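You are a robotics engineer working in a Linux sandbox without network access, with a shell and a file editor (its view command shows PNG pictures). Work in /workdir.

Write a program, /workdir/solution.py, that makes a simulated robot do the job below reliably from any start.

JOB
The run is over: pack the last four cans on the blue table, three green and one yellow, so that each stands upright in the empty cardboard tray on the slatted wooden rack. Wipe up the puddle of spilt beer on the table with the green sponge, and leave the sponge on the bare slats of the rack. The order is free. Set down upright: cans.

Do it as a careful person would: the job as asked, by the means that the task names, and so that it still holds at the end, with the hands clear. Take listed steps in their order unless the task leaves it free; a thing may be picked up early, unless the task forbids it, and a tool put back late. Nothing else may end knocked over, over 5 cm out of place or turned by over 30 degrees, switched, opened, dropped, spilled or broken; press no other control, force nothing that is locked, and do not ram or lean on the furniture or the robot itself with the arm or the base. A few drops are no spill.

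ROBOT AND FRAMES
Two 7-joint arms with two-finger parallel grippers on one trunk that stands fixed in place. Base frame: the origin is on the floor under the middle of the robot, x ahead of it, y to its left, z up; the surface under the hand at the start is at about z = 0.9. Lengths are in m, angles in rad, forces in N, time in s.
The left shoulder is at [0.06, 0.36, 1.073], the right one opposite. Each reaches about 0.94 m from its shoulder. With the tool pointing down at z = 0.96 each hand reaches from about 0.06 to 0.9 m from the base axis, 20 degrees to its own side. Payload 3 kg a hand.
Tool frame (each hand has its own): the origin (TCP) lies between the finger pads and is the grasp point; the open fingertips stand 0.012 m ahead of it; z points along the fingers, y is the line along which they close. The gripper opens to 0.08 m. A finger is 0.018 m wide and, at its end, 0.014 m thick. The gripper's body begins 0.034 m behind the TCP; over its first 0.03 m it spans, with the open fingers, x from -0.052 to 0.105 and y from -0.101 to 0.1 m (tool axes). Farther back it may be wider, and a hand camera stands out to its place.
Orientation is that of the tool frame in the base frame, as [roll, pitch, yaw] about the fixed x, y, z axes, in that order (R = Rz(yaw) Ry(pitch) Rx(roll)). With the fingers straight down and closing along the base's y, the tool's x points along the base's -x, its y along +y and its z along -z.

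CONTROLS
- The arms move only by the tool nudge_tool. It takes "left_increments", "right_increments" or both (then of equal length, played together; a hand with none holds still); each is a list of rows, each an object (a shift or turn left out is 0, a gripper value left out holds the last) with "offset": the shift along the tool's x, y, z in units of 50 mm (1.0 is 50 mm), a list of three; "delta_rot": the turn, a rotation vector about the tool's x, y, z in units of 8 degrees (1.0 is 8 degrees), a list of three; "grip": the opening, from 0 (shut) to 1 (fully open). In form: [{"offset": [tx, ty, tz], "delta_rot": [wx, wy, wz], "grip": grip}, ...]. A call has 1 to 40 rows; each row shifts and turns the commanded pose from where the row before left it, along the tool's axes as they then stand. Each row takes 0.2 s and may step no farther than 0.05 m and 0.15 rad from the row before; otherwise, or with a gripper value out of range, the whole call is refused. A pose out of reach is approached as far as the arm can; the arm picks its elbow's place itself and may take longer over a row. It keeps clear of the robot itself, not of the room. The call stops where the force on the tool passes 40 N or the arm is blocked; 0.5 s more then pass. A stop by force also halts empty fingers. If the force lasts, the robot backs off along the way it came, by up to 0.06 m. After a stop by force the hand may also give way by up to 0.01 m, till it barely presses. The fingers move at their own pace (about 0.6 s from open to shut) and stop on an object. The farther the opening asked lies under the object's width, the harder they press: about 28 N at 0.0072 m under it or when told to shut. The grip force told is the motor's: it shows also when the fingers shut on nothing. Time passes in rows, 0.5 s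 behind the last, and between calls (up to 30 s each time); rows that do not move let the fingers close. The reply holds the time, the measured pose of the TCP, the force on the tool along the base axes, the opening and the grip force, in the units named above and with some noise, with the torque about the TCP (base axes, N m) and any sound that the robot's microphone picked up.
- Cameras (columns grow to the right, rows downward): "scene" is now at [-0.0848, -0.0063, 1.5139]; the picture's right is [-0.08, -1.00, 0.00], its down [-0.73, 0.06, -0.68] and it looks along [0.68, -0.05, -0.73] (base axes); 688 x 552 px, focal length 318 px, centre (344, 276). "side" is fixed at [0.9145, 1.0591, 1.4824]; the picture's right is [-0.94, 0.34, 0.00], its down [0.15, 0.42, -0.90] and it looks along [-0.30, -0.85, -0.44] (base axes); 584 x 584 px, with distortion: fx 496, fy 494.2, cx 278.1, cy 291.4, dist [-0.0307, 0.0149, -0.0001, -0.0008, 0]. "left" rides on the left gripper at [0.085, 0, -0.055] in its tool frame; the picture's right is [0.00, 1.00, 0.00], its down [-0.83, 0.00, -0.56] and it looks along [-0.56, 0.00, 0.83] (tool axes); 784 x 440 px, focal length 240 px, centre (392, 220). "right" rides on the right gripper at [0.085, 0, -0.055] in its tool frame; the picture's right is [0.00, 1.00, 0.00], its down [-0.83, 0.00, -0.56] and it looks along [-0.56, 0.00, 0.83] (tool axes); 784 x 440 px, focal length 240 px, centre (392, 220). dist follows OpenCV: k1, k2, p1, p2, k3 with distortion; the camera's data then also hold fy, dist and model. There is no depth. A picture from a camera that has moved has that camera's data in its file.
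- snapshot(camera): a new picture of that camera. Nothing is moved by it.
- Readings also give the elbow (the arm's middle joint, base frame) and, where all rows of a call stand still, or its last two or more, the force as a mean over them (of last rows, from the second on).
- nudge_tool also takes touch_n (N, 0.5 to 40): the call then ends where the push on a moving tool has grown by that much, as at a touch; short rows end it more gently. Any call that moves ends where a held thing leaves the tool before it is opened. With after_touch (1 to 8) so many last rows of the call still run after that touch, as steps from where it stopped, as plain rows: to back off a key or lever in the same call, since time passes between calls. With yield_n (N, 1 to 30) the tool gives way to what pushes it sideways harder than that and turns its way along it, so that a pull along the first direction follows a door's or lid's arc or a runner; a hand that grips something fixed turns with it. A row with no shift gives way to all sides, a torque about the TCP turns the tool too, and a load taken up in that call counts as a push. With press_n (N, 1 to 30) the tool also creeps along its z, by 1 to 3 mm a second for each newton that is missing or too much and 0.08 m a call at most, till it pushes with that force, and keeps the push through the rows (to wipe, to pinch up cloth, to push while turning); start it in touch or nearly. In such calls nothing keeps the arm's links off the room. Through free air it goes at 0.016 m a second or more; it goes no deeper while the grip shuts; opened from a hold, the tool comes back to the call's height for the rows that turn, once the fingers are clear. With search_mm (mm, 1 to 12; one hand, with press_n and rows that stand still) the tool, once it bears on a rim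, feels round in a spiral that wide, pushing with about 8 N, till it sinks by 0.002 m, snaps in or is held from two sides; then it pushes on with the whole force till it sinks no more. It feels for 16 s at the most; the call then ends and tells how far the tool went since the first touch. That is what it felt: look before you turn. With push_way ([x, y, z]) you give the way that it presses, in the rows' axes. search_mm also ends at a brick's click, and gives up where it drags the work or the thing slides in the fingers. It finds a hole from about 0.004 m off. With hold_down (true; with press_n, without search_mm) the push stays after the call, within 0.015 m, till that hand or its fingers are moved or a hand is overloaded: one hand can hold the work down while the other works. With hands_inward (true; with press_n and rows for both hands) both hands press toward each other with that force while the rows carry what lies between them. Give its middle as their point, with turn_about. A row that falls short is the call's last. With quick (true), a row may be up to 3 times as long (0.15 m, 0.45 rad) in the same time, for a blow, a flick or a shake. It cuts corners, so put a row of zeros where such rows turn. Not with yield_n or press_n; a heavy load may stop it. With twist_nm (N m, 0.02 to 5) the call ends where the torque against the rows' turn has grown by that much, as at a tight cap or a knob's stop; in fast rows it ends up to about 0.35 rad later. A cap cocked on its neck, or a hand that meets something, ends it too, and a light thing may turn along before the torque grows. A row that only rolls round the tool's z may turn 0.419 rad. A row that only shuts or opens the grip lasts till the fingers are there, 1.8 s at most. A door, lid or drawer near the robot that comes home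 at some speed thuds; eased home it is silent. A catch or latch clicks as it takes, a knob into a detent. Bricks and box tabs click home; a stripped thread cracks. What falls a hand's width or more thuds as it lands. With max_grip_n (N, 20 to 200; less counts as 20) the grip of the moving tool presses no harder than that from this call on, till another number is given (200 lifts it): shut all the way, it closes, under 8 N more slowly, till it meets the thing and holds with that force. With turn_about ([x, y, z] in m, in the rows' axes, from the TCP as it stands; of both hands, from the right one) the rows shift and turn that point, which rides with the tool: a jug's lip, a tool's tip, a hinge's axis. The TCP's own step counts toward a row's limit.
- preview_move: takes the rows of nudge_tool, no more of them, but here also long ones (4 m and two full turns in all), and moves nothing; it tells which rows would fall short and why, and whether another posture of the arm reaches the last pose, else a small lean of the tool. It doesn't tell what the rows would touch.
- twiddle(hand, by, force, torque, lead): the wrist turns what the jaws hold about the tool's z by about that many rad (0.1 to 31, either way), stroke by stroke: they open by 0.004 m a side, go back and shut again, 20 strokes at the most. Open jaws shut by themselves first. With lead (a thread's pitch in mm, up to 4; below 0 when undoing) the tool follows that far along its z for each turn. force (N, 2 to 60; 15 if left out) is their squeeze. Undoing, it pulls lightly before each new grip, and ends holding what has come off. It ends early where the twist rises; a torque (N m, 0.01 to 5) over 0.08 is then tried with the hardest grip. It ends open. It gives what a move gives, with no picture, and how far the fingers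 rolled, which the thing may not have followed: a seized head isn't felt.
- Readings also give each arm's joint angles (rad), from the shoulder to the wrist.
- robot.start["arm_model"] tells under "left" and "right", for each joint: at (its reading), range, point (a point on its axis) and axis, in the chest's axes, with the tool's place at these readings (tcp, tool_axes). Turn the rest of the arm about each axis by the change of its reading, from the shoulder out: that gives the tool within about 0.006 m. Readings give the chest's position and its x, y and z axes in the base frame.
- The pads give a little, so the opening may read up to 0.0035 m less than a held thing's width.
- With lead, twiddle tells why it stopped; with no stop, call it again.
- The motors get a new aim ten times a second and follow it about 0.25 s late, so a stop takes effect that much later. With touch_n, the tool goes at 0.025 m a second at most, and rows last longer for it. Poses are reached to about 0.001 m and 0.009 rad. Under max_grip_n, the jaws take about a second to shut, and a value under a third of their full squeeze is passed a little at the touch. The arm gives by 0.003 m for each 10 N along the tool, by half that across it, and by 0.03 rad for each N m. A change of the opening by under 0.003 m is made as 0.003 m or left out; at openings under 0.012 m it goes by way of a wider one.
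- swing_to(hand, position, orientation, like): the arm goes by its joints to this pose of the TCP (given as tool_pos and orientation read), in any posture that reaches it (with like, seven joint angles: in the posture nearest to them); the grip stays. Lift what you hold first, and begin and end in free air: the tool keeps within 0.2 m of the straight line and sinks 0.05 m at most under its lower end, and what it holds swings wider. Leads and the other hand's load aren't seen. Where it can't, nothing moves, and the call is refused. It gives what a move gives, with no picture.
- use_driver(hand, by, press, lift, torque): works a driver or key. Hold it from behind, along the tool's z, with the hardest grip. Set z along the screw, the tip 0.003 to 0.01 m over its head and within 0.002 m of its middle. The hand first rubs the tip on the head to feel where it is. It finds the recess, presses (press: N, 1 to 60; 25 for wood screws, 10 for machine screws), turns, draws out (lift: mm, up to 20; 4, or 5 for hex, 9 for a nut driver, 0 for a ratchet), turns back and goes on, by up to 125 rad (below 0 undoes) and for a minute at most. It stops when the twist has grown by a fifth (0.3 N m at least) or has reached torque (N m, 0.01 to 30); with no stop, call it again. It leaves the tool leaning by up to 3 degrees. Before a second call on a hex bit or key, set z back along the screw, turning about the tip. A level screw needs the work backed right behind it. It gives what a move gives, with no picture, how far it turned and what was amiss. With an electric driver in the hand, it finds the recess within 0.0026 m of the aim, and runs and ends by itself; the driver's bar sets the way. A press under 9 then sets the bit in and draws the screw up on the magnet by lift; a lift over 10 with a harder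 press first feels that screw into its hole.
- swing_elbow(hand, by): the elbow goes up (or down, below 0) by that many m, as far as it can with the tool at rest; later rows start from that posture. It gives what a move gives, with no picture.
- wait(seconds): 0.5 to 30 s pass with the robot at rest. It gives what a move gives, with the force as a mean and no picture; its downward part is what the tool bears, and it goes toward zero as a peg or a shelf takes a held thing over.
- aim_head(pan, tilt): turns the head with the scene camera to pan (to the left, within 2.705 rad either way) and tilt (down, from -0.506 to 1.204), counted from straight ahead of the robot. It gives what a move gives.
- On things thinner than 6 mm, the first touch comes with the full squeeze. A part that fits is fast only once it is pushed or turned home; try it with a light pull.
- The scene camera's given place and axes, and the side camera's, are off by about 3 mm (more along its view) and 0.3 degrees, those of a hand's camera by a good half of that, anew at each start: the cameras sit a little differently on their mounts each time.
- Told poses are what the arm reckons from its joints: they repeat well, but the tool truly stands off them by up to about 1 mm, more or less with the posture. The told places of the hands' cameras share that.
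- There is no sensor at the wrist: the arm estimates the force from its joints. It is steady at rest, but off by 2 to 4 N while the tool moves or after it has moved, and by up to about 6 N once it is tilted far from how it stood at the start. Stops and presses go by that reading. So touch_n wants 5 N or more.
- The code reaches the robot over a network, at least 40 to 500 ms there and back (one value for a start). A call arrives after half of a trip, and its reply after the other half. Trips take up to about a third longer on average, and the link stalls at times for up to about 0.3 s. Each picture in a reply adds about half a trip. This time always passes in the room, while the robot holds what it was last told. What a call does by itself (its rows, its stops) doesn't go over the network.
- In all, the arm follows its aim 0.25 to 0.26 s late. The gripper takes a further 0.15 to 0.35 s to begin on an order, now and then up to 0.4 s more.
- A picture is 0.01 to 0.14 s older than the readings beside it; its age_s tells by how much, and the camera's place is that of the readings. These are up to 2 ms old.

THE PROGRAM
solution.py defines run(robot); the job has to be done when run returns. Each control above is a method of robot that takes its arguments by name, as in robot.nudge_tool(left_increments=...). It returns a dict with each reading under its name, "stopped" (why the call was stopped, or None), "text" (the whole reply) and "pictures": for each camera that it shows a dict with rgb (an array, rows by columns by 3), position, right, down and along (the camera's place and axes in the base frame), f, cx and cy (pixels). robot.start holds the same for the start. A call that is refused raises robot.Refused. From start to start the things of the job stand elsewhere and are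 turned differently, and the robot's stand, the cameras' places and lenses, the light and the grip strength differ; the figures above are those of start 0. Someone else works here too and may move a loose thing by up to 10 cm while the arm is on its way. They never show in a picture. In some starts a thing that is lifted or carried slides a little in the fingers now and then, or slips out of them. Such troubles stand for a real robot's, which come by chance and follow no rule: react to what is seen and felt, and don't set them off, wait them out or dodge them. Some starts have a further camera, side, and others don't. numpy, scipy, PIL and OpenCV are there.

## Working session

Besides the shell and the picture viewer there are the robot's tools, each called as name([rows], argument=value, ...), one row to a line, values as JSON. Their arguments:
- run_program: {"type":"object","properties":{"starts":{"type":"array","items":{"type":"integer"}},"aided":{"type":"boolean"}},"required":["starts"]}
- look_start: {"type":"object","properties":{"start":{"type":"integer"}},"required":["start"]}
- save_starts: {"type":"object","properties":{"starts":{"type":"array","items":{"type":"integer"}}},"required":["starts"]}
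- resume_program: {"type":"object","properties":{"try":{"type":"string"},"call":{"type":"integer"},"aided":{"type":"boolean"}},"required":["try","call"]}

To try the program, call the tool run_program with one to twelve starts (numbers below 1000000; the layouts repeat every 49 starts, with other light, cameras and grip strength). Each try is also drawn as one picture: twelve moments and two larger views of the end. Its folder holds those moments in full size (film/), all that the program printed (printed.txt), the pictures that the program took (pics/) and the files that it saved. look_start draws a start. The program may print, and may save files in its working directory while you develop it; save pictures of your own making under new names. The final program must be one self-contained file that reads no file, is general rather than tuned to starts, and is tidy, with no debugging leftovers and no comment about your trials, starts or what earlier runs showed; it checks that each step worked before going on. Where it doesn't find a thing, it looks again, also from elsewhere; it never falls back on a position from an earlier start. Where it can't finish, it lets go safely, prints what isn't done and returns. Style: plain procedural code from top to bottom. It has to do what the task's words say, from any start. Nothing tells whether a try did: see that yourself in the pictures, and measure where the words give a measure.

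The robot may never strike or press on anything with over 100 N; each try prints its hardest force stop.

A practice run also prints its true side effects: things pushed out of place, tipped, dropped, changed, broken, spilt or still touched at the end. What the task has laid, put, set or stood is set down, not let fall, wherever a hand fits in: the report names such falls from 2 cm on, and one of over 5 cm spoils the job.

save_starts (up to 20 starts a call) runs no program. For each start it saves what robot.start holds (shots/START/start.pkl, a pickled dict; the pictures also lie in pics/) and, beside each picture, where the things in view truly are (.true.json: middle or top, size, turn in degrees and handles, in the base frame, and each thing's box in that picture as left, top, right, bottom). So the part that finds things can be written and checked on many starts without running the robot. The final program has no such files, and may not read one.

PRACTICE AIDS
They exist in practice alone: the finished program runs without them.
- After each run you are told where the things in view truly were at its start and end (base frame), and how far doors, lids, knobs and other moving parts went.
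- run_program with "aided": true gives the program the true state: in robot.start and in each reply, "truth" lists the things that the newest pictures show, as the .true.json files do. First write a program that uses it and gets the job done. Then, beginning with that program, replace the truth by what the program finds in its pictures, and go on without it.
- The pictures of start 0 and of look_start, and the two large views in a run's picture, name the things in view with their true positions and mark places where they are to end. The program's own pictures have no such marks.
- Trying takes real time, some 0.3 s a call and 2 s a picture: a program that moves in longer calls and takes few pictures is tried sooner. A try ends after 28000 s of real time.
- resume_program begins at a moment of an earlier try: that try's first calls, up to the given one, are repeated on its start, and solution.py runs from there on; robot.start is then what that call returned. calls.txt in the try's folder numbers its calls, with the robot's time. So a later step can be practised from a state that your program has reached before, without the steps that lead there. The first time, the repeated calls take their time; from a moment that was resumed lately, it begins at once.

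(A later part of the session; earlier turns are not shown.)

View /workdir/dev/a.png

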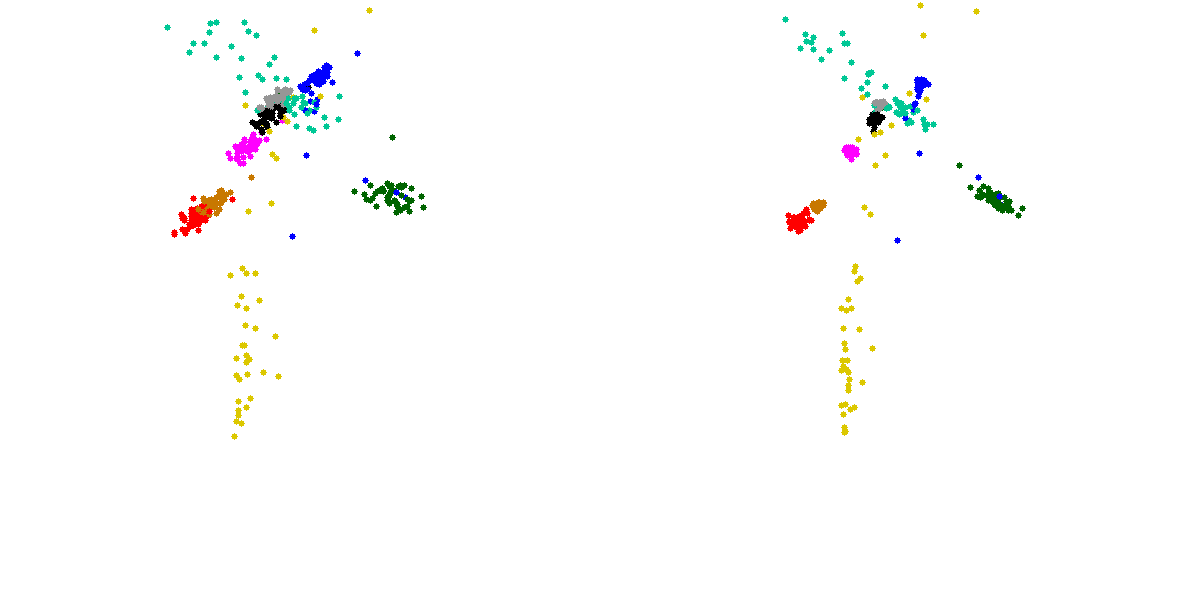

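```bash
cd /workdir; ls; ls dev runs; cat dev/motion.py
```

```text
dev
pics
runs
shots
solution.py
start0
dev:
a.png
aided_main.py
lib0.py
m1.png
m2.png
mont.py
motion.py
pud.py
stats.py
summ.py
tile.py
tplan.py
up.py
util.py

runs:
004_start36
005_start0
006_start0
007_start0
007_start32
007_start36
008_start1
008_start15
008_start19
008_start24
008_start27
008_start3
008_start33
008_start9
from functools import lru_cache
from itertools import product

import numpy as np
import cv2
from scipy.spatial.transform import Rotation

TABLE_Z = 0.90
RACK_Z = 0.942
TRAY_FLOOR_Z = 0.945
TRAY_RIM_Z = 1.016
TRAY_SIZE = (0.414, 0.276)
CAN_R = 0.033
LID_R = 0.027
CAN_H = 0.157
SPONGE_SIZE = (0.09, 0.06, 0.032)
SHOULDER = {"left": np.array([0.06, 0.36, 1.073]), "right": np.array([0.06, -0.36, 1.073])}
SIDE = {"left": 1.0, "right": -1.0}
OTHER = {"left": "right", "right": "left"}

TILTS = (0.0, 0.22, 0.44, 0.66)
TRAY_SPOTS = ((-0.078, -0.143), (-0.078, -0.043), (-0.078, 0.043), (-0.078, 0.143), (0.015, -0.143), (0.015, 0.143))

now = {}


def unit(angle):
    return np.array([np.cos(angle), np.sin(angle)])


def wrap(angle):
    return (angle + np.pi) % (2 * np.pi) - np.pi


def pose(xy, z, heading, tilt=0.0):
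    return np.array([xy[0], xy[1], z, heading, tilt])


def tool_axes(heading, tilt):
    ch, sh, ct, st = np.cos(heading), np.sin(heading), np.cos(tilt), np.sin(tilt)
    return np.array([[ct * ch, sh, st * ch], [ct * sh, -ch, st * sh], [st, 0.0, -ct]])


def arm_posture(hand, p):
    """Shoulder-to-wrist distance and last joint's angle, roughly."""
    axes = tool_axes(p[3], p[4])
    flange = p[:3] - 0.207 * axes[:, 2] - SHOULDER[hand]
    bearing = np.arctan2(flange[1], flange[0])
    out = np.append(unit(bearing), 0.0)
    out -= axes[:, 2] * (out @ axes[:, 2])
    wrist = flange - 0.088 * out / np.linalg.norm(out)
    return np.linalg.norm(wrist), SIDE[hand] * (p[3] - np.pi - bearing)


def in_reach(hand, p):
    stretch, roll = arm_posture(hand, p)
    return 0.19 < stretch < 0.70 and -3.5 < roll < 1.9


def current_pose(hand):
    axes = Rotation.from_euler("xyz", now[hand + "_orientation"]).as_matrix()
    heading = np.arctan2(axes[0, 1], -axes[1, 1])
    p = np.array([*now[hand + "_tool_pos"], heading, np.arcsin(axes[2, 0])])
    off = now[hand + "_joint angles"][6] - arm_posture(hand, p)[1]
    p[3] += SIDE[hand] * 2 * np.pi * np.round(off / (2 * np.pi))
    return p


def rows_for(hand, path, step=0.045, turn=0.14):
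    at = np.array(now[hand + "_tool_pos"])
    axes = Rotation.from_euler("xyz", now[hand + "_orientation"]).as_matrix()
    last = current_pose(hand)
    rows = []
    for p in path:
        d = p - last
        n = int(np.ceil(max(np.linalg.norm(d[:3]) / step, (np.hypot(d[3], d[4]) + 0.01) / turn)))
        for q in np.linspace(last, p, n + 1)[1:]:
            to = tool_axes(q[3], q[4])
            rows.append({"offset": (axes.T @ (q[:3] - at) / 0.05).tolist(),
                         "delta_rot": (Rotation.from_matrix(axes.T @ to).as_rotvec() / np.radians(8)).tolist()})
            at, axes = q[:3], to
        last = p
    return rows


def move(robot, hand, path, step=0.045, **options):
    """True if the hand has come to the last pose."""
    rows = rows_for(hand, path, step)
    for i in range(0, len(rows), 40):
        now.update(robot.nudge_tool(**{hand + "_increments": rows[i:i + 40]}, **options))
        if now["stopped"]:
            return False
    miss = current_pose(hand) - path[-1]
    return np.linalg.norm(miss[:3]) < 0.006 and np.abs(miss[3:]).max() < 0.04


def path_is_free(robot, hand, path):
    reply = robot.preview_move(**{hand + "_increments": rows_for(hand, path, 0.3, 0.6)})
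    return hand + " hand would fall short" not in reply


def set_grip(robot, hand, width):
    now.update(robot.nudge_tool(**{hand + "_increments": [{"grip": width / 0.08}]}))


# ---- planning

def grasp_depth(tilt):
    return 0.030 - 0.017 * tilt


def hand_points():
    body = [(x, y, -0.034) for x in np.linspace(-0.052, 0.105, 9) for y in np.linspace(-0.1, 0.1, 11)]
    fingers = [(x, s * y, z) for x in (-0.009, 0.009) for s in (-1, 1)
               for y, z in ((0.04, 0.012), (0.054, 0.012), (0.059, -0.01), (0.065, -0.02), (0.068, -0.034))]
    return np.array(body + fingers)


HAND_POINTS = hand_points()


def clearance(p, cans):
    """Least sideways gap between the open hand and cans given as (x, y, top)."""
    points = p[:3] + HAND_POINTS @ tool_axes(p[3], p[4]).T
    gap = 0.03
    for x, y, top in cans:
        low = points[points[:, 2] < top + 0.002]
        gap = min(gap, np.hypot(low[:, 0] - x, low[:, 1] - y).min(initial=1.0) - CAN_R)
    return gap


def best_heading(hand, spots, tilt, cans):
    """spots: (xy, z) that the hand must reach, the lowest first. Gives (cost, heading)."""
    best = (np.inf, None)
    for heading in np.pi - SIDE[hand] * np.radians(np.arange(-60, 280, 8)):
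        poses = [pose(xy, z, heading, tilt) for xy, z in spots]
        if not all(in_reach(hand, p) for p in poses):
            continue
        gap = clearance(poses[0], cans)
        stretch, roll = np.max([arm_posture(hand, p) for p in poses], axis=0)
        cost = 80 * max(0.0, 0.02 - gap) + 0.1 * (roll + 2.0) ** 2 + 30 * max(0.0, stretch - 0.66)
        if gap > 0.007 and cost < best[0]:
            best = (cost, heading)
    return best


def gap_to_lane(point, a, b):
    t = np.clip((point - a) @ (b - a) / ((b - a) @ (b - a)), 0, 1)
    return np.linalg.norm(point - a - t * (b - a))


def plan_grasp(hand, can, tilt, others):
    """(cost, [grasp pose, lifted pose])"""
    low = can[2] - grasp_depth(tilt)
    high = TABLE_Z + 2 * CAN_H + 0.018 - grasp_depth(tilt)
    cost, heading = best_heading(hand, [(can, low), (can, high)], tilt, others)
    cost += 2 * np.linalg.norm(can[:2] - SHOULDER[hand][:2])
    return cost, [pose(can, z, heading or 0.0, tilt) for z in (low, high)]


def tray_point(tray, inward, along):
    return tray[:2] + inward * unit(tray[2]) + along * unit(tray[2] + np.pi / 2)


def plan_set_down(hand, tray, spot, tilt, packed):
    """(cost, [pose before the tray, over its wall, over the spot, at the spot])"""
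    gate, wall, slot = (tray_point(tray, inward, spot[1]) for inward in (-0.18, -0.135, spot[0]))
    if any(np.linalg.norm(c[:2] - slot) < 0.076 for c in packed):
        return np.inf, []
    hold = CAN_H - grasp_depth(tilt)
    in_lane = [c[2] for c in packed if gap_to_lane(c[:2], gate, slot) < 0.076]
    over = max([TRAY_RIM_Z] + in_lane) + 0.02 + hold
    high = max(over, TABLE_Z + CAN_H + 0.018 + hold)
    spots = [(slot, TRAY_FLOOR_Z + hold), (slot, over), (wall, high), (gate, high)]
    cost, heading = best_heading(hand, spots, tilt, packed)
    return cost + len(in_lane) + 8 * (spot[0] + 0.078), [pose(xy, z, heading or 0.0, tilt) for xy, z in spots[::-1]]


def plan_packing(loose, packed, tray):
    """The moves of the easiest way to pack the loose cans, each (hand, can, spot, tilt)."""
    @lru_cache(None)
    def grasp_cost(i, rest, hand, tilt):
        return plan_grasp(hand, loose[i], tilt, [loose[j] for j in rest] + packed)[0]

    @lru_cache(None)
    def set_down_cost(spot, filled, hand, tilt):
        stood = [np.append(tray_point(tray, *s), TRAY_FLOOR_Z + CAN_H) for s in filled]
        return plan_set_down(hand, tray, spot, tilt, packed + stood)[0]

    @lru_cache(None)
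    def easiest(left, filled):
        best = (100.0 * len(left), [])
        for i, hand, tilt, spot in product(left, SIDE, TILTS, TRAY_SPOTS):
            cost = grasp_cost(i, left - {i}, hand, tilt) + set_down_cost(spot, filled, hand, tilt)
            if cost < np.inf:
                later_cost, later = easiest(left - {i}, filled | {spot})
                cost += 4 * tilt ** 2 + later_cost
                if cost < best[0]:
                    best = (cost, [(hand, loose[i], spot, tilt)] + later)
        return best

    return easiest(frozenset(range(len(loose))), frozenset())[1]
```

```bash
cd /workdir; cat dev/aided_main.py; cat dev/util.py; cat dev/stats.py
```

```text
# ---- truth stubs
SEEN = {}
def look(robot, cam):
    r = robot.snapshot(camera=cam)
    log('snap', cam, 'TRUTH', [(t['name'], t.get('centre'), t.get('tilt'), t.get('corners')) for t in r['truth'] if t['name'].endswith(' can') or t['name'] in ('sponge',) or (t['name']=='empty tray' and 'centre' in t)])
    import json
    with open('truth.jsonl', 'a') as f: f.write(json.dumps({'cam': cam, 'time': now['time'], 'truth': r['truth'], 'now': {k: now[k] for k in now if k.endswith(('tool_pos', 'orientation', 'width'))}}) + '\n')
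    return r['truth']

def log(*a):
    with open('log.txt', 'a') as f: print(f"[{now['time']:.1f}]", *a, file=f)

def rep(hand, tag):
    log(tag, hand, now[hand+'_tool_pos'], 'F', now[hand+'_wrist_force'], 'T', now[hand+'_torque'], 'w', now[hand+'_gripper_width'], now[hand+'_grip_force'], 'q', now[hand+'_joint angles'], 'est', np.round(arm_posture(hand, current_pose(hand)), 3), now['stopped'], now.get('sound', ''))

def cans_of(truth):
    out = []
    for t in truth:
        if t['name'].endswith(' can') and not any(np.linalg.norm(np.array(t['centre'][:2]) - o[:2]) < 0.01 for o in out):
            out.append(np.array([*t['centre'][:2], t['foot_top_z'][1]]))
    return out

def park(robot, hand):
    p = current_pose(hand)
    path = [pose(p, max(p[2], 1.17), p[3], p[4])]
    path.append(pose((0.38, 0.52 * SIDE[hand]), 1.30, np.pi - SIDE[hand] * np.pi / 2))
    ok = move(robot, hand, path); rep(hand, f'park {ok}')

def survey(robot):
    truth = look(robot, 'scene') + look(robot, 'left') + look(robot, 'right')
    for t in truth:
        SEEN[t['name']] = t
    t = SEEN['empty tray']; c = t.get('centre', t.get('top'))
    return cans_of(truth), np.array([c[0], c[1], np.radians(t['yaw'] + 90)])

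def pack_can(robot, hand, can, spot, tilt, loose, packed, tray):
    others = [c for c in loose if c is not can] + packed
    _, (grasp, lifted) = plan_grasp(hand, can, tilt, others)
    _, carry = plan_set_down(hand, tray, spot, tilt, packed)
    log('plan', hand, can, spot, tilt, np.degrees([grasp[3], carry[0][3]]))
    up = np.array([0, 0, 1.0, 0, 0])
    log('preview', robot.preview_move(**{hand + '_increments': rows_for(hand, [grasp + 0.13 * up, grasp, lifted] + carry, 0.3, 0.6)})['text'])
    ok = move(robot, hand, [grasp + 0.13 * up, grasp + 0.06 * up]); rep(hand, f'hover {ok}')
    seen = cans_of(look(robot, hand))
    c = min(seen, key=lambda c: np.linalg.norm(c[:2] - can[:2]))
    if np.linalg.norm(c[:2] - can[:2]) > 0.01:
        log('MOVED', can, c); return
    ok = move(robot, hand, [grasp], step=0.005, touch_n=8); rep(hand, f'down {ok}')
    look(robot, hand)
    if not ok: return
    set_grip(robot, hand, 0.0); rep(hand, 'shut')
    if now[hand + '_gripper_width'] < 0.058:
        set_grip(robot, hand, 0.08); return
    ok = move(robot, hand, [lifted], step=0.03); rep(hand, f'lift {ok}')
    if ok:
        look(robot, hand)
        ok = move(robot, hand, carry[:3], step=0.035); rep(hand, f'carry {ok}')
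    look(robot, hand)
    if now[hand + '_gripper_width'] < 0.045:
        log('LOST'); look(robot, 'scene'); set_grip(robot, hand, 0.08); return
    move(robot, hand, [carry[3] + 0.028 * up], step=0.03)
    ok = move(robot, hand, [carry[3] - 0.008 * up], step=0.003, touch_n=6); rep(hand, f'set {ok} dz {current_pose(hand)[2]-carry[3][2]:.4f}')
    set_grip(robot, hand, 0.08)
    move(robot, hand, [carry[2]], step=0.03); look(robot, hand)
    move(robot, hand, [carry[0]])

def wipe(robot, tray):
    up = np.array([0, 0, 1.0, 0, 0])
    hand = 'left'
    for k in range(3):
        t = SEEN['sponge']; C = np.array(t['corners'])[:, :2]
        e = max([C[1] - C[0], C[2] - C[1]], key=np.linalg.norm); yaw = np.arctan2(e[1], e[0])
        xy = np.array(t['centre'][:2])
        grasp = min((pose(xy, 0.921, yaw + k * np.pi) for k in range(-2, 4)), key=lambda p: abs(arm_posture(hand, p)[1] + 1.4))
        ok = move(robot, hand, [grasp + 0.24 * up, grasp + 0.07 * up]); rep(hand, f'sponge hover {ok}')
        s = [t for t in look(robot, hand) if t['name'] == 'sponge']
        if s and np.linalg.norm(np.array(s[0]['centre'][:2]) - xy) < 0.005: break
        log('MOVED sponge')
        if s: SEEN['sponge'] = s[0]
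    ok = move(robot, hand, [grasp], step=0.005, touch_n=8); rep(hand, f'down {ok}')
    look(robot, hand)
    set_grip(robot, hand, 0.024); rep(hand, 'shut')
    ok = move(robot, hand, [grasp + 0.1 * up]); rep(hand, f'lift {ok}')
    r = SEEN['slatted rack']; rack = np.array([*r['top'][:2], np.radians(r['yaw'] + 90)])
    h = rack[2]
    P = lambda v, u, z: pose(tray_point(rack, v - 0.455, u - 0.11), z, h)
    ok = move(robot, hand, [P(0.015, 0.06, 1.02), P(0.015, 0.06, 0.935)]); rep(hand, f'over {ok}')
    look(robot, hand)
    ok = move(robot, hand, [P(0.015, 0.06, 0.910)], step=0.002, touch_n=5); rep(hand, f'touch {ok}')
    z = current_pose(hand)[2] - 0.001
    ok = move(robot, hand, [P(0.015, 0.06, z), P(0.015, -0.04, z), P(-0.015, -0.04, z), P(-0.015, 0.05, z)], step=0.012, press_n=5); rep(hand, f'wipe {ok}')
    look(robot, hand)
    ok = move(robot, hand, [P(-0.015, 0.05, 1.02), P(0.1, 0.25, 1.05)]); rep(hand, f'off {ok}')
    look(robot, 'scene')
    for v in (-0.09, -0.11, -0.125, -0.145):
        p = pose(tray_point(rack, v, 0.13), RACK_Z + 0.021, h)
        if in_reach(hand, p + 0.04 * up): break
    ok = move(robot, hand, [p + 0.08 * up - 0.04 * np.array([*unit(h), 0, 0, 0]), p + 0.025 * up]); rep(hand, f'rack {ok} {v}')
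    look(robot, hand)
    ok = move(robot, hand, [p - 0.012 * up], step=0.002, touch_n=5); rep(hand, f'touch {ok}')
    set_grip(robot, hand, 0.08)
    move(robot, hand, [p + 0.04 * up, p + 0.16 * up - 0.1 * np.array([*unit(h), 0, 0, 0])])
    park(robot, hand)

def run(robot):
    now.update(robot.start)
    for t in robot.start['truth']: SEEN[t['name']] = t
    for hand in SIDE: park(robot, hand)
    for attempt in range(8):
        cans, tray = survey(robot)
        loose = [c for c in cans if abs(c[2] - 1.057) < 0.004]; packed = [c for c in cans if c[2] > 1.09]
        if not loose: break
        moves = plan_packing(loose, packed, tray)
        if not moves: log('no plan'); break
        pack_can(robot, *moves[0], loose, packed, tray)
        park(robot, moves[0][0])
    wipe(robot, tray)
    survey(robot)
import pickle, json, numpy as np, cv2
def load(s):
    st=pickle.load(open(f'/workdir/shots/{s}/start.pkl','rb'))
    T={}
    for cam in ['scene','left','right','side']:
        try: t=json.load(open(f'/workdir/shots/{s}/pics/000_{cam}.true.json'))['things']
        except Exception: continue
        for x in t: T[(x['name'],tuple(x.get('centre',x.get('top'))))]=x
    T=list(T.values())
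    rack=[t for t in T if t['name']=='slatted rack'][0]
    a=np.radians(rack['yaw']+90); R=np.array([[np.cos(a),-np.sin(a)],[np.sin(a),np.cos(a)]])
    o=np.array(rack['top'][:2])-R@np.array([0.88,0.095])
    tr=dict(R=R,o=o,ang=a,things=T,cans=[np.array(t['centre'][:2]) for t in T if t['name'].endswith(' can')],
            names=[t['name'] for t in T if t['name'].endswith(' can')],
            sponge=[t for t in T if t['name']=='sponge'][0],tray=o+R@np.array([0.812,-0.121]),tray_ang=a+np.radians(1))
    return st,tr
def proj(p,P):
    d=np.asarray(P,float)-p['position']; z=d@p['along']
    return np.stack([p['cx']+p['f']*(d@p['right'])/z,p['cy']+p['f']*(d@p['down'])/z],-1)
def roomview(p,tr,x0,x1,y0,y1,z,res):
    X,Y=np.meshgrid(np.arange(x1,x0,-res),np.arange(y1,y0,-res),indexing='ij')
    W=np.stack([X,Y],-1)@tr['R'].T+tr['o']
    uv=proj(p,np.dstack([W,np.full(X.shape,z)])).astype(np.float32)-0.5
    return cv2.remap(p['rgb'],uv[...,0],uv[...,1],cv2.INTER_LINEAR)
def grid(ims,n,path):
    ims=list(ims)
    while len(ims)%n: ims.append(ims[0]*0)
    cv2.imwrite(path,np.vstack([np.hstack(ims[i:i+n]) for i in range(0,len(ims),n)])[:,:,::-1])
import glob, os
def readpic(png):
    p=json.load(open(png[:-4]+'.json'))
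    for k in ('position','right','down','along'): p[k]=np.array(p[k])
    p['rgb']=cv2.imread(png)[:,:,::-1].copy(); return p
def runpics(d):
    """[(cam, png, record)] of an aided run"""
    recs=[json.loads(l) for l in open(d+'/truth.jsonl')]
    pngs=[f for f in sorted(glob.glob(d+'/pics/*.png')) if not os.path.basename(f).startswith('000_')]
    assert len(recs)==len(pngs),(len(recs),len(pngs))
    return [(r['cam'],f,r) for r,f in zip(recs,pngs)]
def sample(p,P):
    uv=np.round(proj(p,P)-0.5).astype(int); h,w=p['rgb'].shape[:2]
    ok=(uv[:,0]>=0)&(uv[:,0]<w)&(uv[:,1]>=0)&(uv[:,1]<h)
    return p['rgb'][uv[ok,1],uv[ok,0]].astype(float)
from util import *
def wb(rgb):
    L=np.log(rgb[::4,::4].reshape(-1,3).astype(np.float32)+8); L=L[(L.min(1)>np.log(50))&(L.max(1)<np.log(245))]
    L=L-L.mean(1,keepdims=True); c=np.zeros(3)
    for r in (0.2,0.12,0.08,0.06):
        c=L[np.linalg.norm(L-c,axis=1)<r].mean(0)
    return c
res={}
canvas=np.full((600,1200,3),255,np.uint8)
col=dict(mint=(0,200,150),yellow=(220,200,0),table=(0,0,255),sponge=(0,100,0),puddle=(0,0,0),floor=(200,120,0),wall=(255,0,255),wood=(255,0,0),lid=(150,150,150))
for s in range(49):
    st,tr=load(s); p=st['pictures']['scene']; c=wb(p['rgb'])
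    W=lambda x,y,z: np.column_stack([np.column_stack([x,y])@tr['R'].T+tr['o'],np.full(len(x),z)])
    r=np.random.rand(2,200)
    S={'table':W(0.36+0.1*r[0],0.06+0.02*r[1],0.9),'puddle':W(0.41+0.03*r[0],-0.03+0.04*r[1],0.9),'floor':W(0.85+0.05*r[0],-0.25+0.25*r[1],0.945),'wall':W(0.674+0*r[0],-0.30+0.06*r[1],0.98),'wood':W(0.72+0.2*r[0],0.15+0.2*r[1],0.942),
       'sponge':np.array(tr['sponge']['centre'])+np.column_stack([0.03*(r.T-.5),np.full(200,0.016)])}
    for cxy,n in zip(tr['cans'],tr['names']):
        d=p['position'][:2]-cxy; a=np.arctan2(d[1],d[0])+1.6*(r[0]-.5)
        S['mint' if n[0]=='d' else 'yellow']=np.column_stack([cxy[0]+0.032*np.cos(a),cxy[1]+0.032*np.sin(a),np.full(200,1.04)])
        S['lid']=np.column_stack([cxy+0.03*(r.T-.5),np.full(200,1.055)])
    for k,P in S.items():
        L=np.log(np.median(sample(p,P),0)+8)
        for j,M in enumerate((L,L-c)):
            cv2.circle(canvas,(int(600*j+280+300*(M[1]-M[0])),int(110-300*(M[2]-M[1]))),3,col[k],-1)
        res.setdefault(k,[]).append([*(np.diff(L-c)),L.mean()])
    res.setdefault('wb',[]).append([*np.diff(c),0])
for k,v in res.items(): print(k,np.round(np.percentile(v,[2,50,98],axis=0).T,2).tolist())
cv2.imwrite('a.png',canvas[:,:,::-1])
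```

```bash
cd /workdir; cat shots/5/pics/000_scene.true.json | head -c 5000; echo; cat shots/5/pics/000_scene.json; ls runs/008_start1 runs/008_start1/pics | head -70; cat runs/008_start1/log.txt | cut -c1-260 | grep -v snap | head -30
```

```text
{"time_s": 0.0, "things": [{"name": "dark ale can", "centre": [0.392, -0.109, 0.978], "size": [0.066, 0.066, 0.157], "yaw": 125.0, "tilt": 0, "foot_top_z": [0.9, 1.057], "box": [408, 269, 447, 323]}, {"name": "empty tray", "top": [0.812, -0.021, 0.945], "size": [0.398, 0.268], "yaw": -89.0}, {"name": "dark ale can", "centre": [0.386, -0.179, 0.978], "size": [0.066, 0.066, 0.157], "yaw": 5.0, "tilt": 0, "foot_top_z": [0.9, 1.057], "box": [437, 274, 481, 326]}, {"name": "dark ale can", "centre": [0.398, -0.25, 0.978], "size": [0.066, 0.066, 0.157], "yaw": 38.0, "tilt": 0, "foot_top_z": [0.9, 1.057], "box": [466, 274, 515, 335]}, {"name": "pilsner can", "centre": [0.522, 0.347, 0.978], "size": [0.066, 0.066, 0.157], "yaw": 26.0, "tilt": 0, "foot_top_z": [0.9, 1.057], "box": [242, 220, 275, 275]}, {"name": "sponge", "centre": [0.41, 0.388, 0.916], "corners": [[0.442, 0.344, 0.903], [0.438, 0.434, 0.903], [0.378, 0.431, 0.917], [0.382, 0.342, 0.929]], "top_z": 0.932, "box": [213, 278, 257, 305]}, {"name": "slatted rack", "top": [0.88, 0.195, 0.942], "size": [0.88, 0.42], "yaw": -90.0, "box": [190, 165, 471, 257]}, {"name": "can tab", "centre": [0.4, -0.117, 1.054], "handles": [[0.405, -0.122, 1.054]], "moves": "turns", "axis": [-0.71, -0.71, 0.0], "pivot": [0.392, -0.109, 1.053], "now": -0.0, "shut_open": [0.0, 85.0], "box": [430, 274, 441, 281]}, {"name": "can tab", "centre": [0.517, 0.357, 1.054], "handles": [[0.514, 0.363, 1.054]], "moves": "turns", "axis": [0.9, 0.44, 0.0], "pivot": [0.522, 0.347, 1.053], "now": -0.0, "shut_open":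 [0.0, 85.0]}, {"name": "can tab", "centre": [0.378, -0.171, 1.054], "handles": [[0.373, -0.166, 1.054]], "moves": "turns", "axis": [0.71, 0.71, 0.0], "pivot": [0.386, -0.179, 1.053], "now": -0.0, "shut_open": [0.0, 85.0], "box": [459, 282, 470, 290]}, {"name": "can tab", "centre": [0.39, -0.256, 1.054], "handles": [[0.384, -0.261, 1.054]], "moves": "turns", "axis": [-0.61, 0.79, 0.0], "pivot": [0.398, -0.25, 1.053], "now": -0.0, "shut_open": [0.0, 85.0], "box": [497, 281, 509, 290]}, {"name": "scale power key", "centre": [0.576, -0.146, 0.924], "handles": [[0.576, -0.146, 0.925]], "moves": "slides", "axis": [0.0, 0.0, -1.0], "now": -0.0, "shut_open": [0.0, 0.002]}, {"name": "scale zero key", "centre": [0.63, -0.098, 0.924], "handles": [[0.63, -0.098, 0.925]], "moves": "slides", "axis": [0.0, 0.0, -1.0], "now": -0.0, "shut_open": [0.0, 0.002]}, {"name": "digital scale", "centre": [0.566, -0.08, 0.917], "size": [0.151, 0.177, 0.034], "yaw": 41.0, "tilt": 0, "foot_top_z": [0.9, 0.934], "box": [379, 250, 439, 292]}, {"name": "empty tray", "centre": [0.812, -0.021, 0.979], "size": [0.414, 0.276, 0.074], "yaw": -89.0, "tilt": 0, "foot_top_z": [0.942, 1.016], "box": [326, 172, 467, 242]}]}
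{"position": [-0.0836, 0.0112, 1.5167], "right": [0.1382, -0.9904, 0.0], "down": [-0.7028, -0.0981, -0.7046], "along": [0.6978, 0.0974, -0.7096], "f": 296.8, "cx": 344.0, "cy": 276.0, "age_s": 0.048}runs/008_start1:
calls.txt
film
film.png
log.txt
pics
printed.txt
solution.py
truth.jsonl

runs/008_start1/pics:
000_left.json
000_left.png
000_right.json
000_right.png
000_scene.json
000_scene.png
000_side.json
000_side.png
004_scene.json
004_scene.png
005_left.json
005_left.png
006_right.json
006_right.png
010_left.json
010_left.png
013_left.json
013_left.png
016_left.json
016_left.png
019_left.json
019_left.png
025_left.json
025_left.png
029_scene.json
029_scene.png
030_left.json
030_left.png
031_right.json
031_right.png
035_right.json
035_right.png
037_right.json
037_right.png
041_right.json
041_right.png
044_right.json
044_right.png
050_right.json
050_right.png
054_scene.json
054_scene.png
055_left.json
055_left.png
056_right.json
056_right.png
060_right.json
060_right.png
062_right.json
062_right.png
066_right.json
066_right.png
069_right.json
069_right.png
075_right.json
075_right.png
079_scene.json
079_scene.png
080_left.json
[3.4] park True left [0.3792, 0.5204, 1.3003] F [-0.4, -1.7, -1.4] T [0.18, -0.12, 0.06] w 0.0799 0.1 q [0.328, -0.7, -0.489, 2.023, -0.305, 1.747, -1.689] est [ 0.512 -2.043] None 
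[6.8] park True right [0.3796, -0.5195, 1.2994] F [-1.0, -0.7, -0.4] T [0.17, -0.09, 0.05] w 0.0799 0.0 q [0.248, -0.677, -0.447, 2.03, -0.271, 1.731, -1.726] est [ 0.511 -2.041] None 
[6.8] plan left [0.563 0.186 1.057] (-0.078, 0.143) 0.22 [40. 24.]
[6.8] preview every row is in reach
[15.4] hover True left [0.5627, 0.1857, 1.0907] F [0.8, -1.0, 1.5] T [0.17, 0.16, 0.29] w 0.0799 0.1 q [0.67, -0.117, -0.272, 2.178, -0.281, 0.991, -1.904] est [ 0.472 -2.034] None 
[19.0] down True left [0.5629, 0.1862, 1.0297] F [-1.0, -0.6, 0.3] T [0.16, 0.09, 0.13] w 0.0799 0.1 q [0.656, -0.049, -0.278, 2.269, -0.279, 0.831, -1.887] est [ 0.449 -2.038] None 
[21.5] shut left [0.563, 0.1858, 1.0301] F [-1.6, -0.8, 0.2] T [-0.01, -0.04, 0.06] w 0.0659 37.1 q [0.656, -0.047, -0.276, 2.264, -0.274, 0.84, -1.892] est [ 0.449 -2.038] None 
[23.5] lift True left [0.5622, 0.1864, 1.205] F [-0.8, 0.0, -6.4] T [0.13, 0.09, 0.03] w 0.0659 36.7 q [0.651, -0.171, -0.232, 1.944, -0.248, 1.274, -1.955] est [ 0.533 -2.03 ] None 
[26.1] carry True left [0.732, 0.1206, 1.1676] F [-1.6, -1.1, -4.2] T [0.2, -0.2, 0.18] w 0.0659 36.9 q [0.614, 0.429, -0.312, 1.3, -0.019, 1.271, -2.382] est [ 0.659 -2.34 ] None 
[31.1] set False dz -0.0005 left [0.7315, 0.1206, 1.0752] F [1.2, -2.5, -3.5] T [0.43, 0.05, 0.25] w 0.0659 36.9 q [0.613, 0.438, -0.288, 1.52, -0.04, 1.037, -2.34] est [ 0.624 -2.329] stopped in row 12 (left hand): the force on the tool changed by as much as 
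[39.9] park True left [0.3802, 0.5179, 1.302] F [-1.4, 0.2, 0.4] T [-0.02, -0.2, 0.14] w 0.0799 0.0 q [0.288, -0.681, -0.461, 2.018, -0.29, 1.745, -1.7] est [ 0.512 -2.027] None 
[39.9] plan right [ 0.393 -0.093  1.057] (-0.078, 0.043) 0.44 [304. 400.]
[39.9] preview every row is in reach
[45.7] hover True right [0.3919, -0.092, 1.0946] F [-1.6, -0.8, 0.3] T [0.22, -0.09, -0.06] w 0.0799 0.1 q [0.532, -0.34, 0.293, 2.374, -0.356, 1.215, -1.213] est [ 0.417 -1.285] None 
[49.5] down True right [0.3925, -0.0933, 1.0353] F [-0.7, -1.2, 1.1] T [0.26, 0.01, -0.11] w 0.0799 0.0 q [0.52, -0.272, 0.302, 2.464, -0.4, 1.073, -1.141] est [ 0.389 -1.289] None 
[51.8] shut right [0.3928, -0.093, 1.0352] F [-0.2, -0.7, 0.6] T [0.24, 0.02, -0.09] w 0.0658 36.9 q [0.52, -0.271, 0.302, 2.463, -0.4, 1.073, -1.141] est [ 0.389 -1.289] None 
[53.8] lift True right [0.3918, -0.0941, 1.2097] F [1.2, -0.5, -4.4] T [0.12, 0.07, -0.13] w 0.0658 37.1 q [0.532, -0.396, 0.279, 2.138, -0.325, 1.477, -1.33] est [ 0.486 -1.288] None 
[58.4] carry True right [0.7338, 0.0214, 1.1699] F [-0.1, 0.6, -2.4] T [-0.12, 0.03, -0.15] w 0.0658 36.8 q [0.483, 0.463, 0.023, 1.316, 0.089, 0.93, -3.379] est [ 0.656 -3.352] None 
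[63.6] set False dz 0.0008 right [0.7327, 0.0207, 1.0803] F [-1.0, 1.3, -1.5] T [-0.14, -0.12, -0.15] w 0.0658 36.7 q [0.494, 0.492, 0.012, 1.497, 0.119, 0.721, -3.403] est [ 0.627 -3.344] stopped in row 13 (right hand): the force on the tool changed by as muc
[73.3] park True right [0.3781, -0.5174, 1.3017] F [1.0, 0.1, 0.4] T [0.02, 0.04, 0.04] w 0.0798 0.0 q [-0.003, -0.623, -0.291, 2.035, -0.171, 1.703, -1.829] est [ 0.511 -2.022] None 
[73.3] plan right [ 0.386 -0.179  1.057] (-0.078, -0.043) 0.22 [304. 400.]
[73.3] preview every row is in reach
[78.9] hover True right [0.3839, -0.1806, 1.0902] F [-0.5, -1.0, 1.0] T [0.22, -0.11, 0.05] w 0.0798 0.2 q [0.307, -0.59, 0.267, 2.583, -0.079, 1.126, -1.599] est [ 0.357 -1.536] None 
[82.6] down True right [0.3859, -0.1786, 1.0312] F [-0.4, -0.9, 1.3] T [0.15, 0.04, 0.0] w 0.0798 0.2 q [0.302, -0.515, 0.29, 2.684, -0.101, 0.946, -1.548] est [ 0.326 -1.532] None 
[84.9] shut right [0.3859, -0.1786, 1.0315] F [-1.0, -0.9, 1.3] T [0.11, -0.02, 0.04] w 0.0654 36.7 q [0.302, -0.517, 0.29, 2.686, -0.099, 0.946, -1.548] est [ 0.326 -1.533] None 
[86.9] lift True right [0.3867, -0.1792, 1.2059] F [0.2, -0.6, -3.8] T [0.2, 0.01, -0.05] w 0.0654 36.8 q [0.298, -0.614, 0.243, 2.307, -0.08, 1.415, -1.655] est [ 0.44  -1.538] None 
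[91.5] carry True right [0.7351, -0.0647, 1.166] F [-1.9, -2.7, -1.7] T [0.24, -0.19, 0.02] w 0.0654 36.7 q [0.387, 0.468, 0.012, 1.232, 0.066, 1.23, -3.461] est [ 0.667 -3.449] None 
[96.6] set False dz 0.0005 right [0.7346, -0.0647, 1.0762] F [-0.4, 0.5, 0.4] T [-0.12, -0.06, 0.04] w 0.0654 37.2 q [0.375, 0.475, 0.03, 1.452, 0.059, 1.0, -3.459] est [ 0.635 -3.438] stopped in row 12 (right hand): the force on the tool changed by as much as
[105.9] park True right [0.3797, -0.5204, 1.2994] F [1.0, 0.7, -0.8] T [-0.03, 0.09, 0.1] w 0.0799 0.0 q [-0.155, -0.593, -0.204, 2.037, -0.11, 1.688, -1.906] est [ 0.511 -2.034] None 
[105.9] plan right [ 0.398 -0.25   1.057] (-0.078, -0.143) 0.22 [320. 392.]
```

View /workdir/runs/008_start1/pics/000_scene.png

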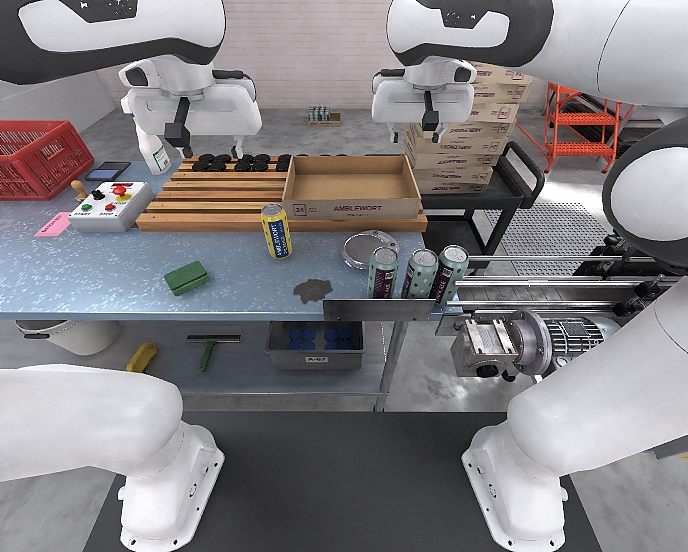

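```bash
cd /workdir/dev; cat tile.py; P=../runs/008_start1/pics; python tile.py a.png 2 700 $P/005_left.png $P/006_right.png $P/010_left.png $P/035_right.png $P/019_left.png $P/044_right.png $P/025_left.png $P/050_right.png
```

```text
import sys,cv2,numpy as np,os
out=sys.argv[1]; n=int(sys.argv[2]); W=int(sys.argv[3]); ims=[]
for f in sys.argv[4:]:
    im=cv2.imread(f)
    if 'scene' in f and im.shape[0]==552: im=im[70:456]
    H=int(W*440/784)
    k=min(W/im.shape[1],H/im.shape[0]); im=cv2.resize(im,None,fx=k,fy=k,interpolation=cv2.INTER_AREA if k<1 else cv2.INTER_CUBIC)
    c=np.zeros((H,W,3),np.uint8); c[:min(H,im.shape[0]),:min(W,im.shape[1])]=im[:H,:W]
    cv2.putText(c,os.path.basename(f)[:-4],(4,16),0,0.5,(0,255,255),1); ims.append(c)
while len(ims)%n: ims.append(ims[0]*0)
cv2.imwrite(out,np.vstack([np.hstack(ims[i:i+n]) for i in range(0,len(ims),n)]))
```

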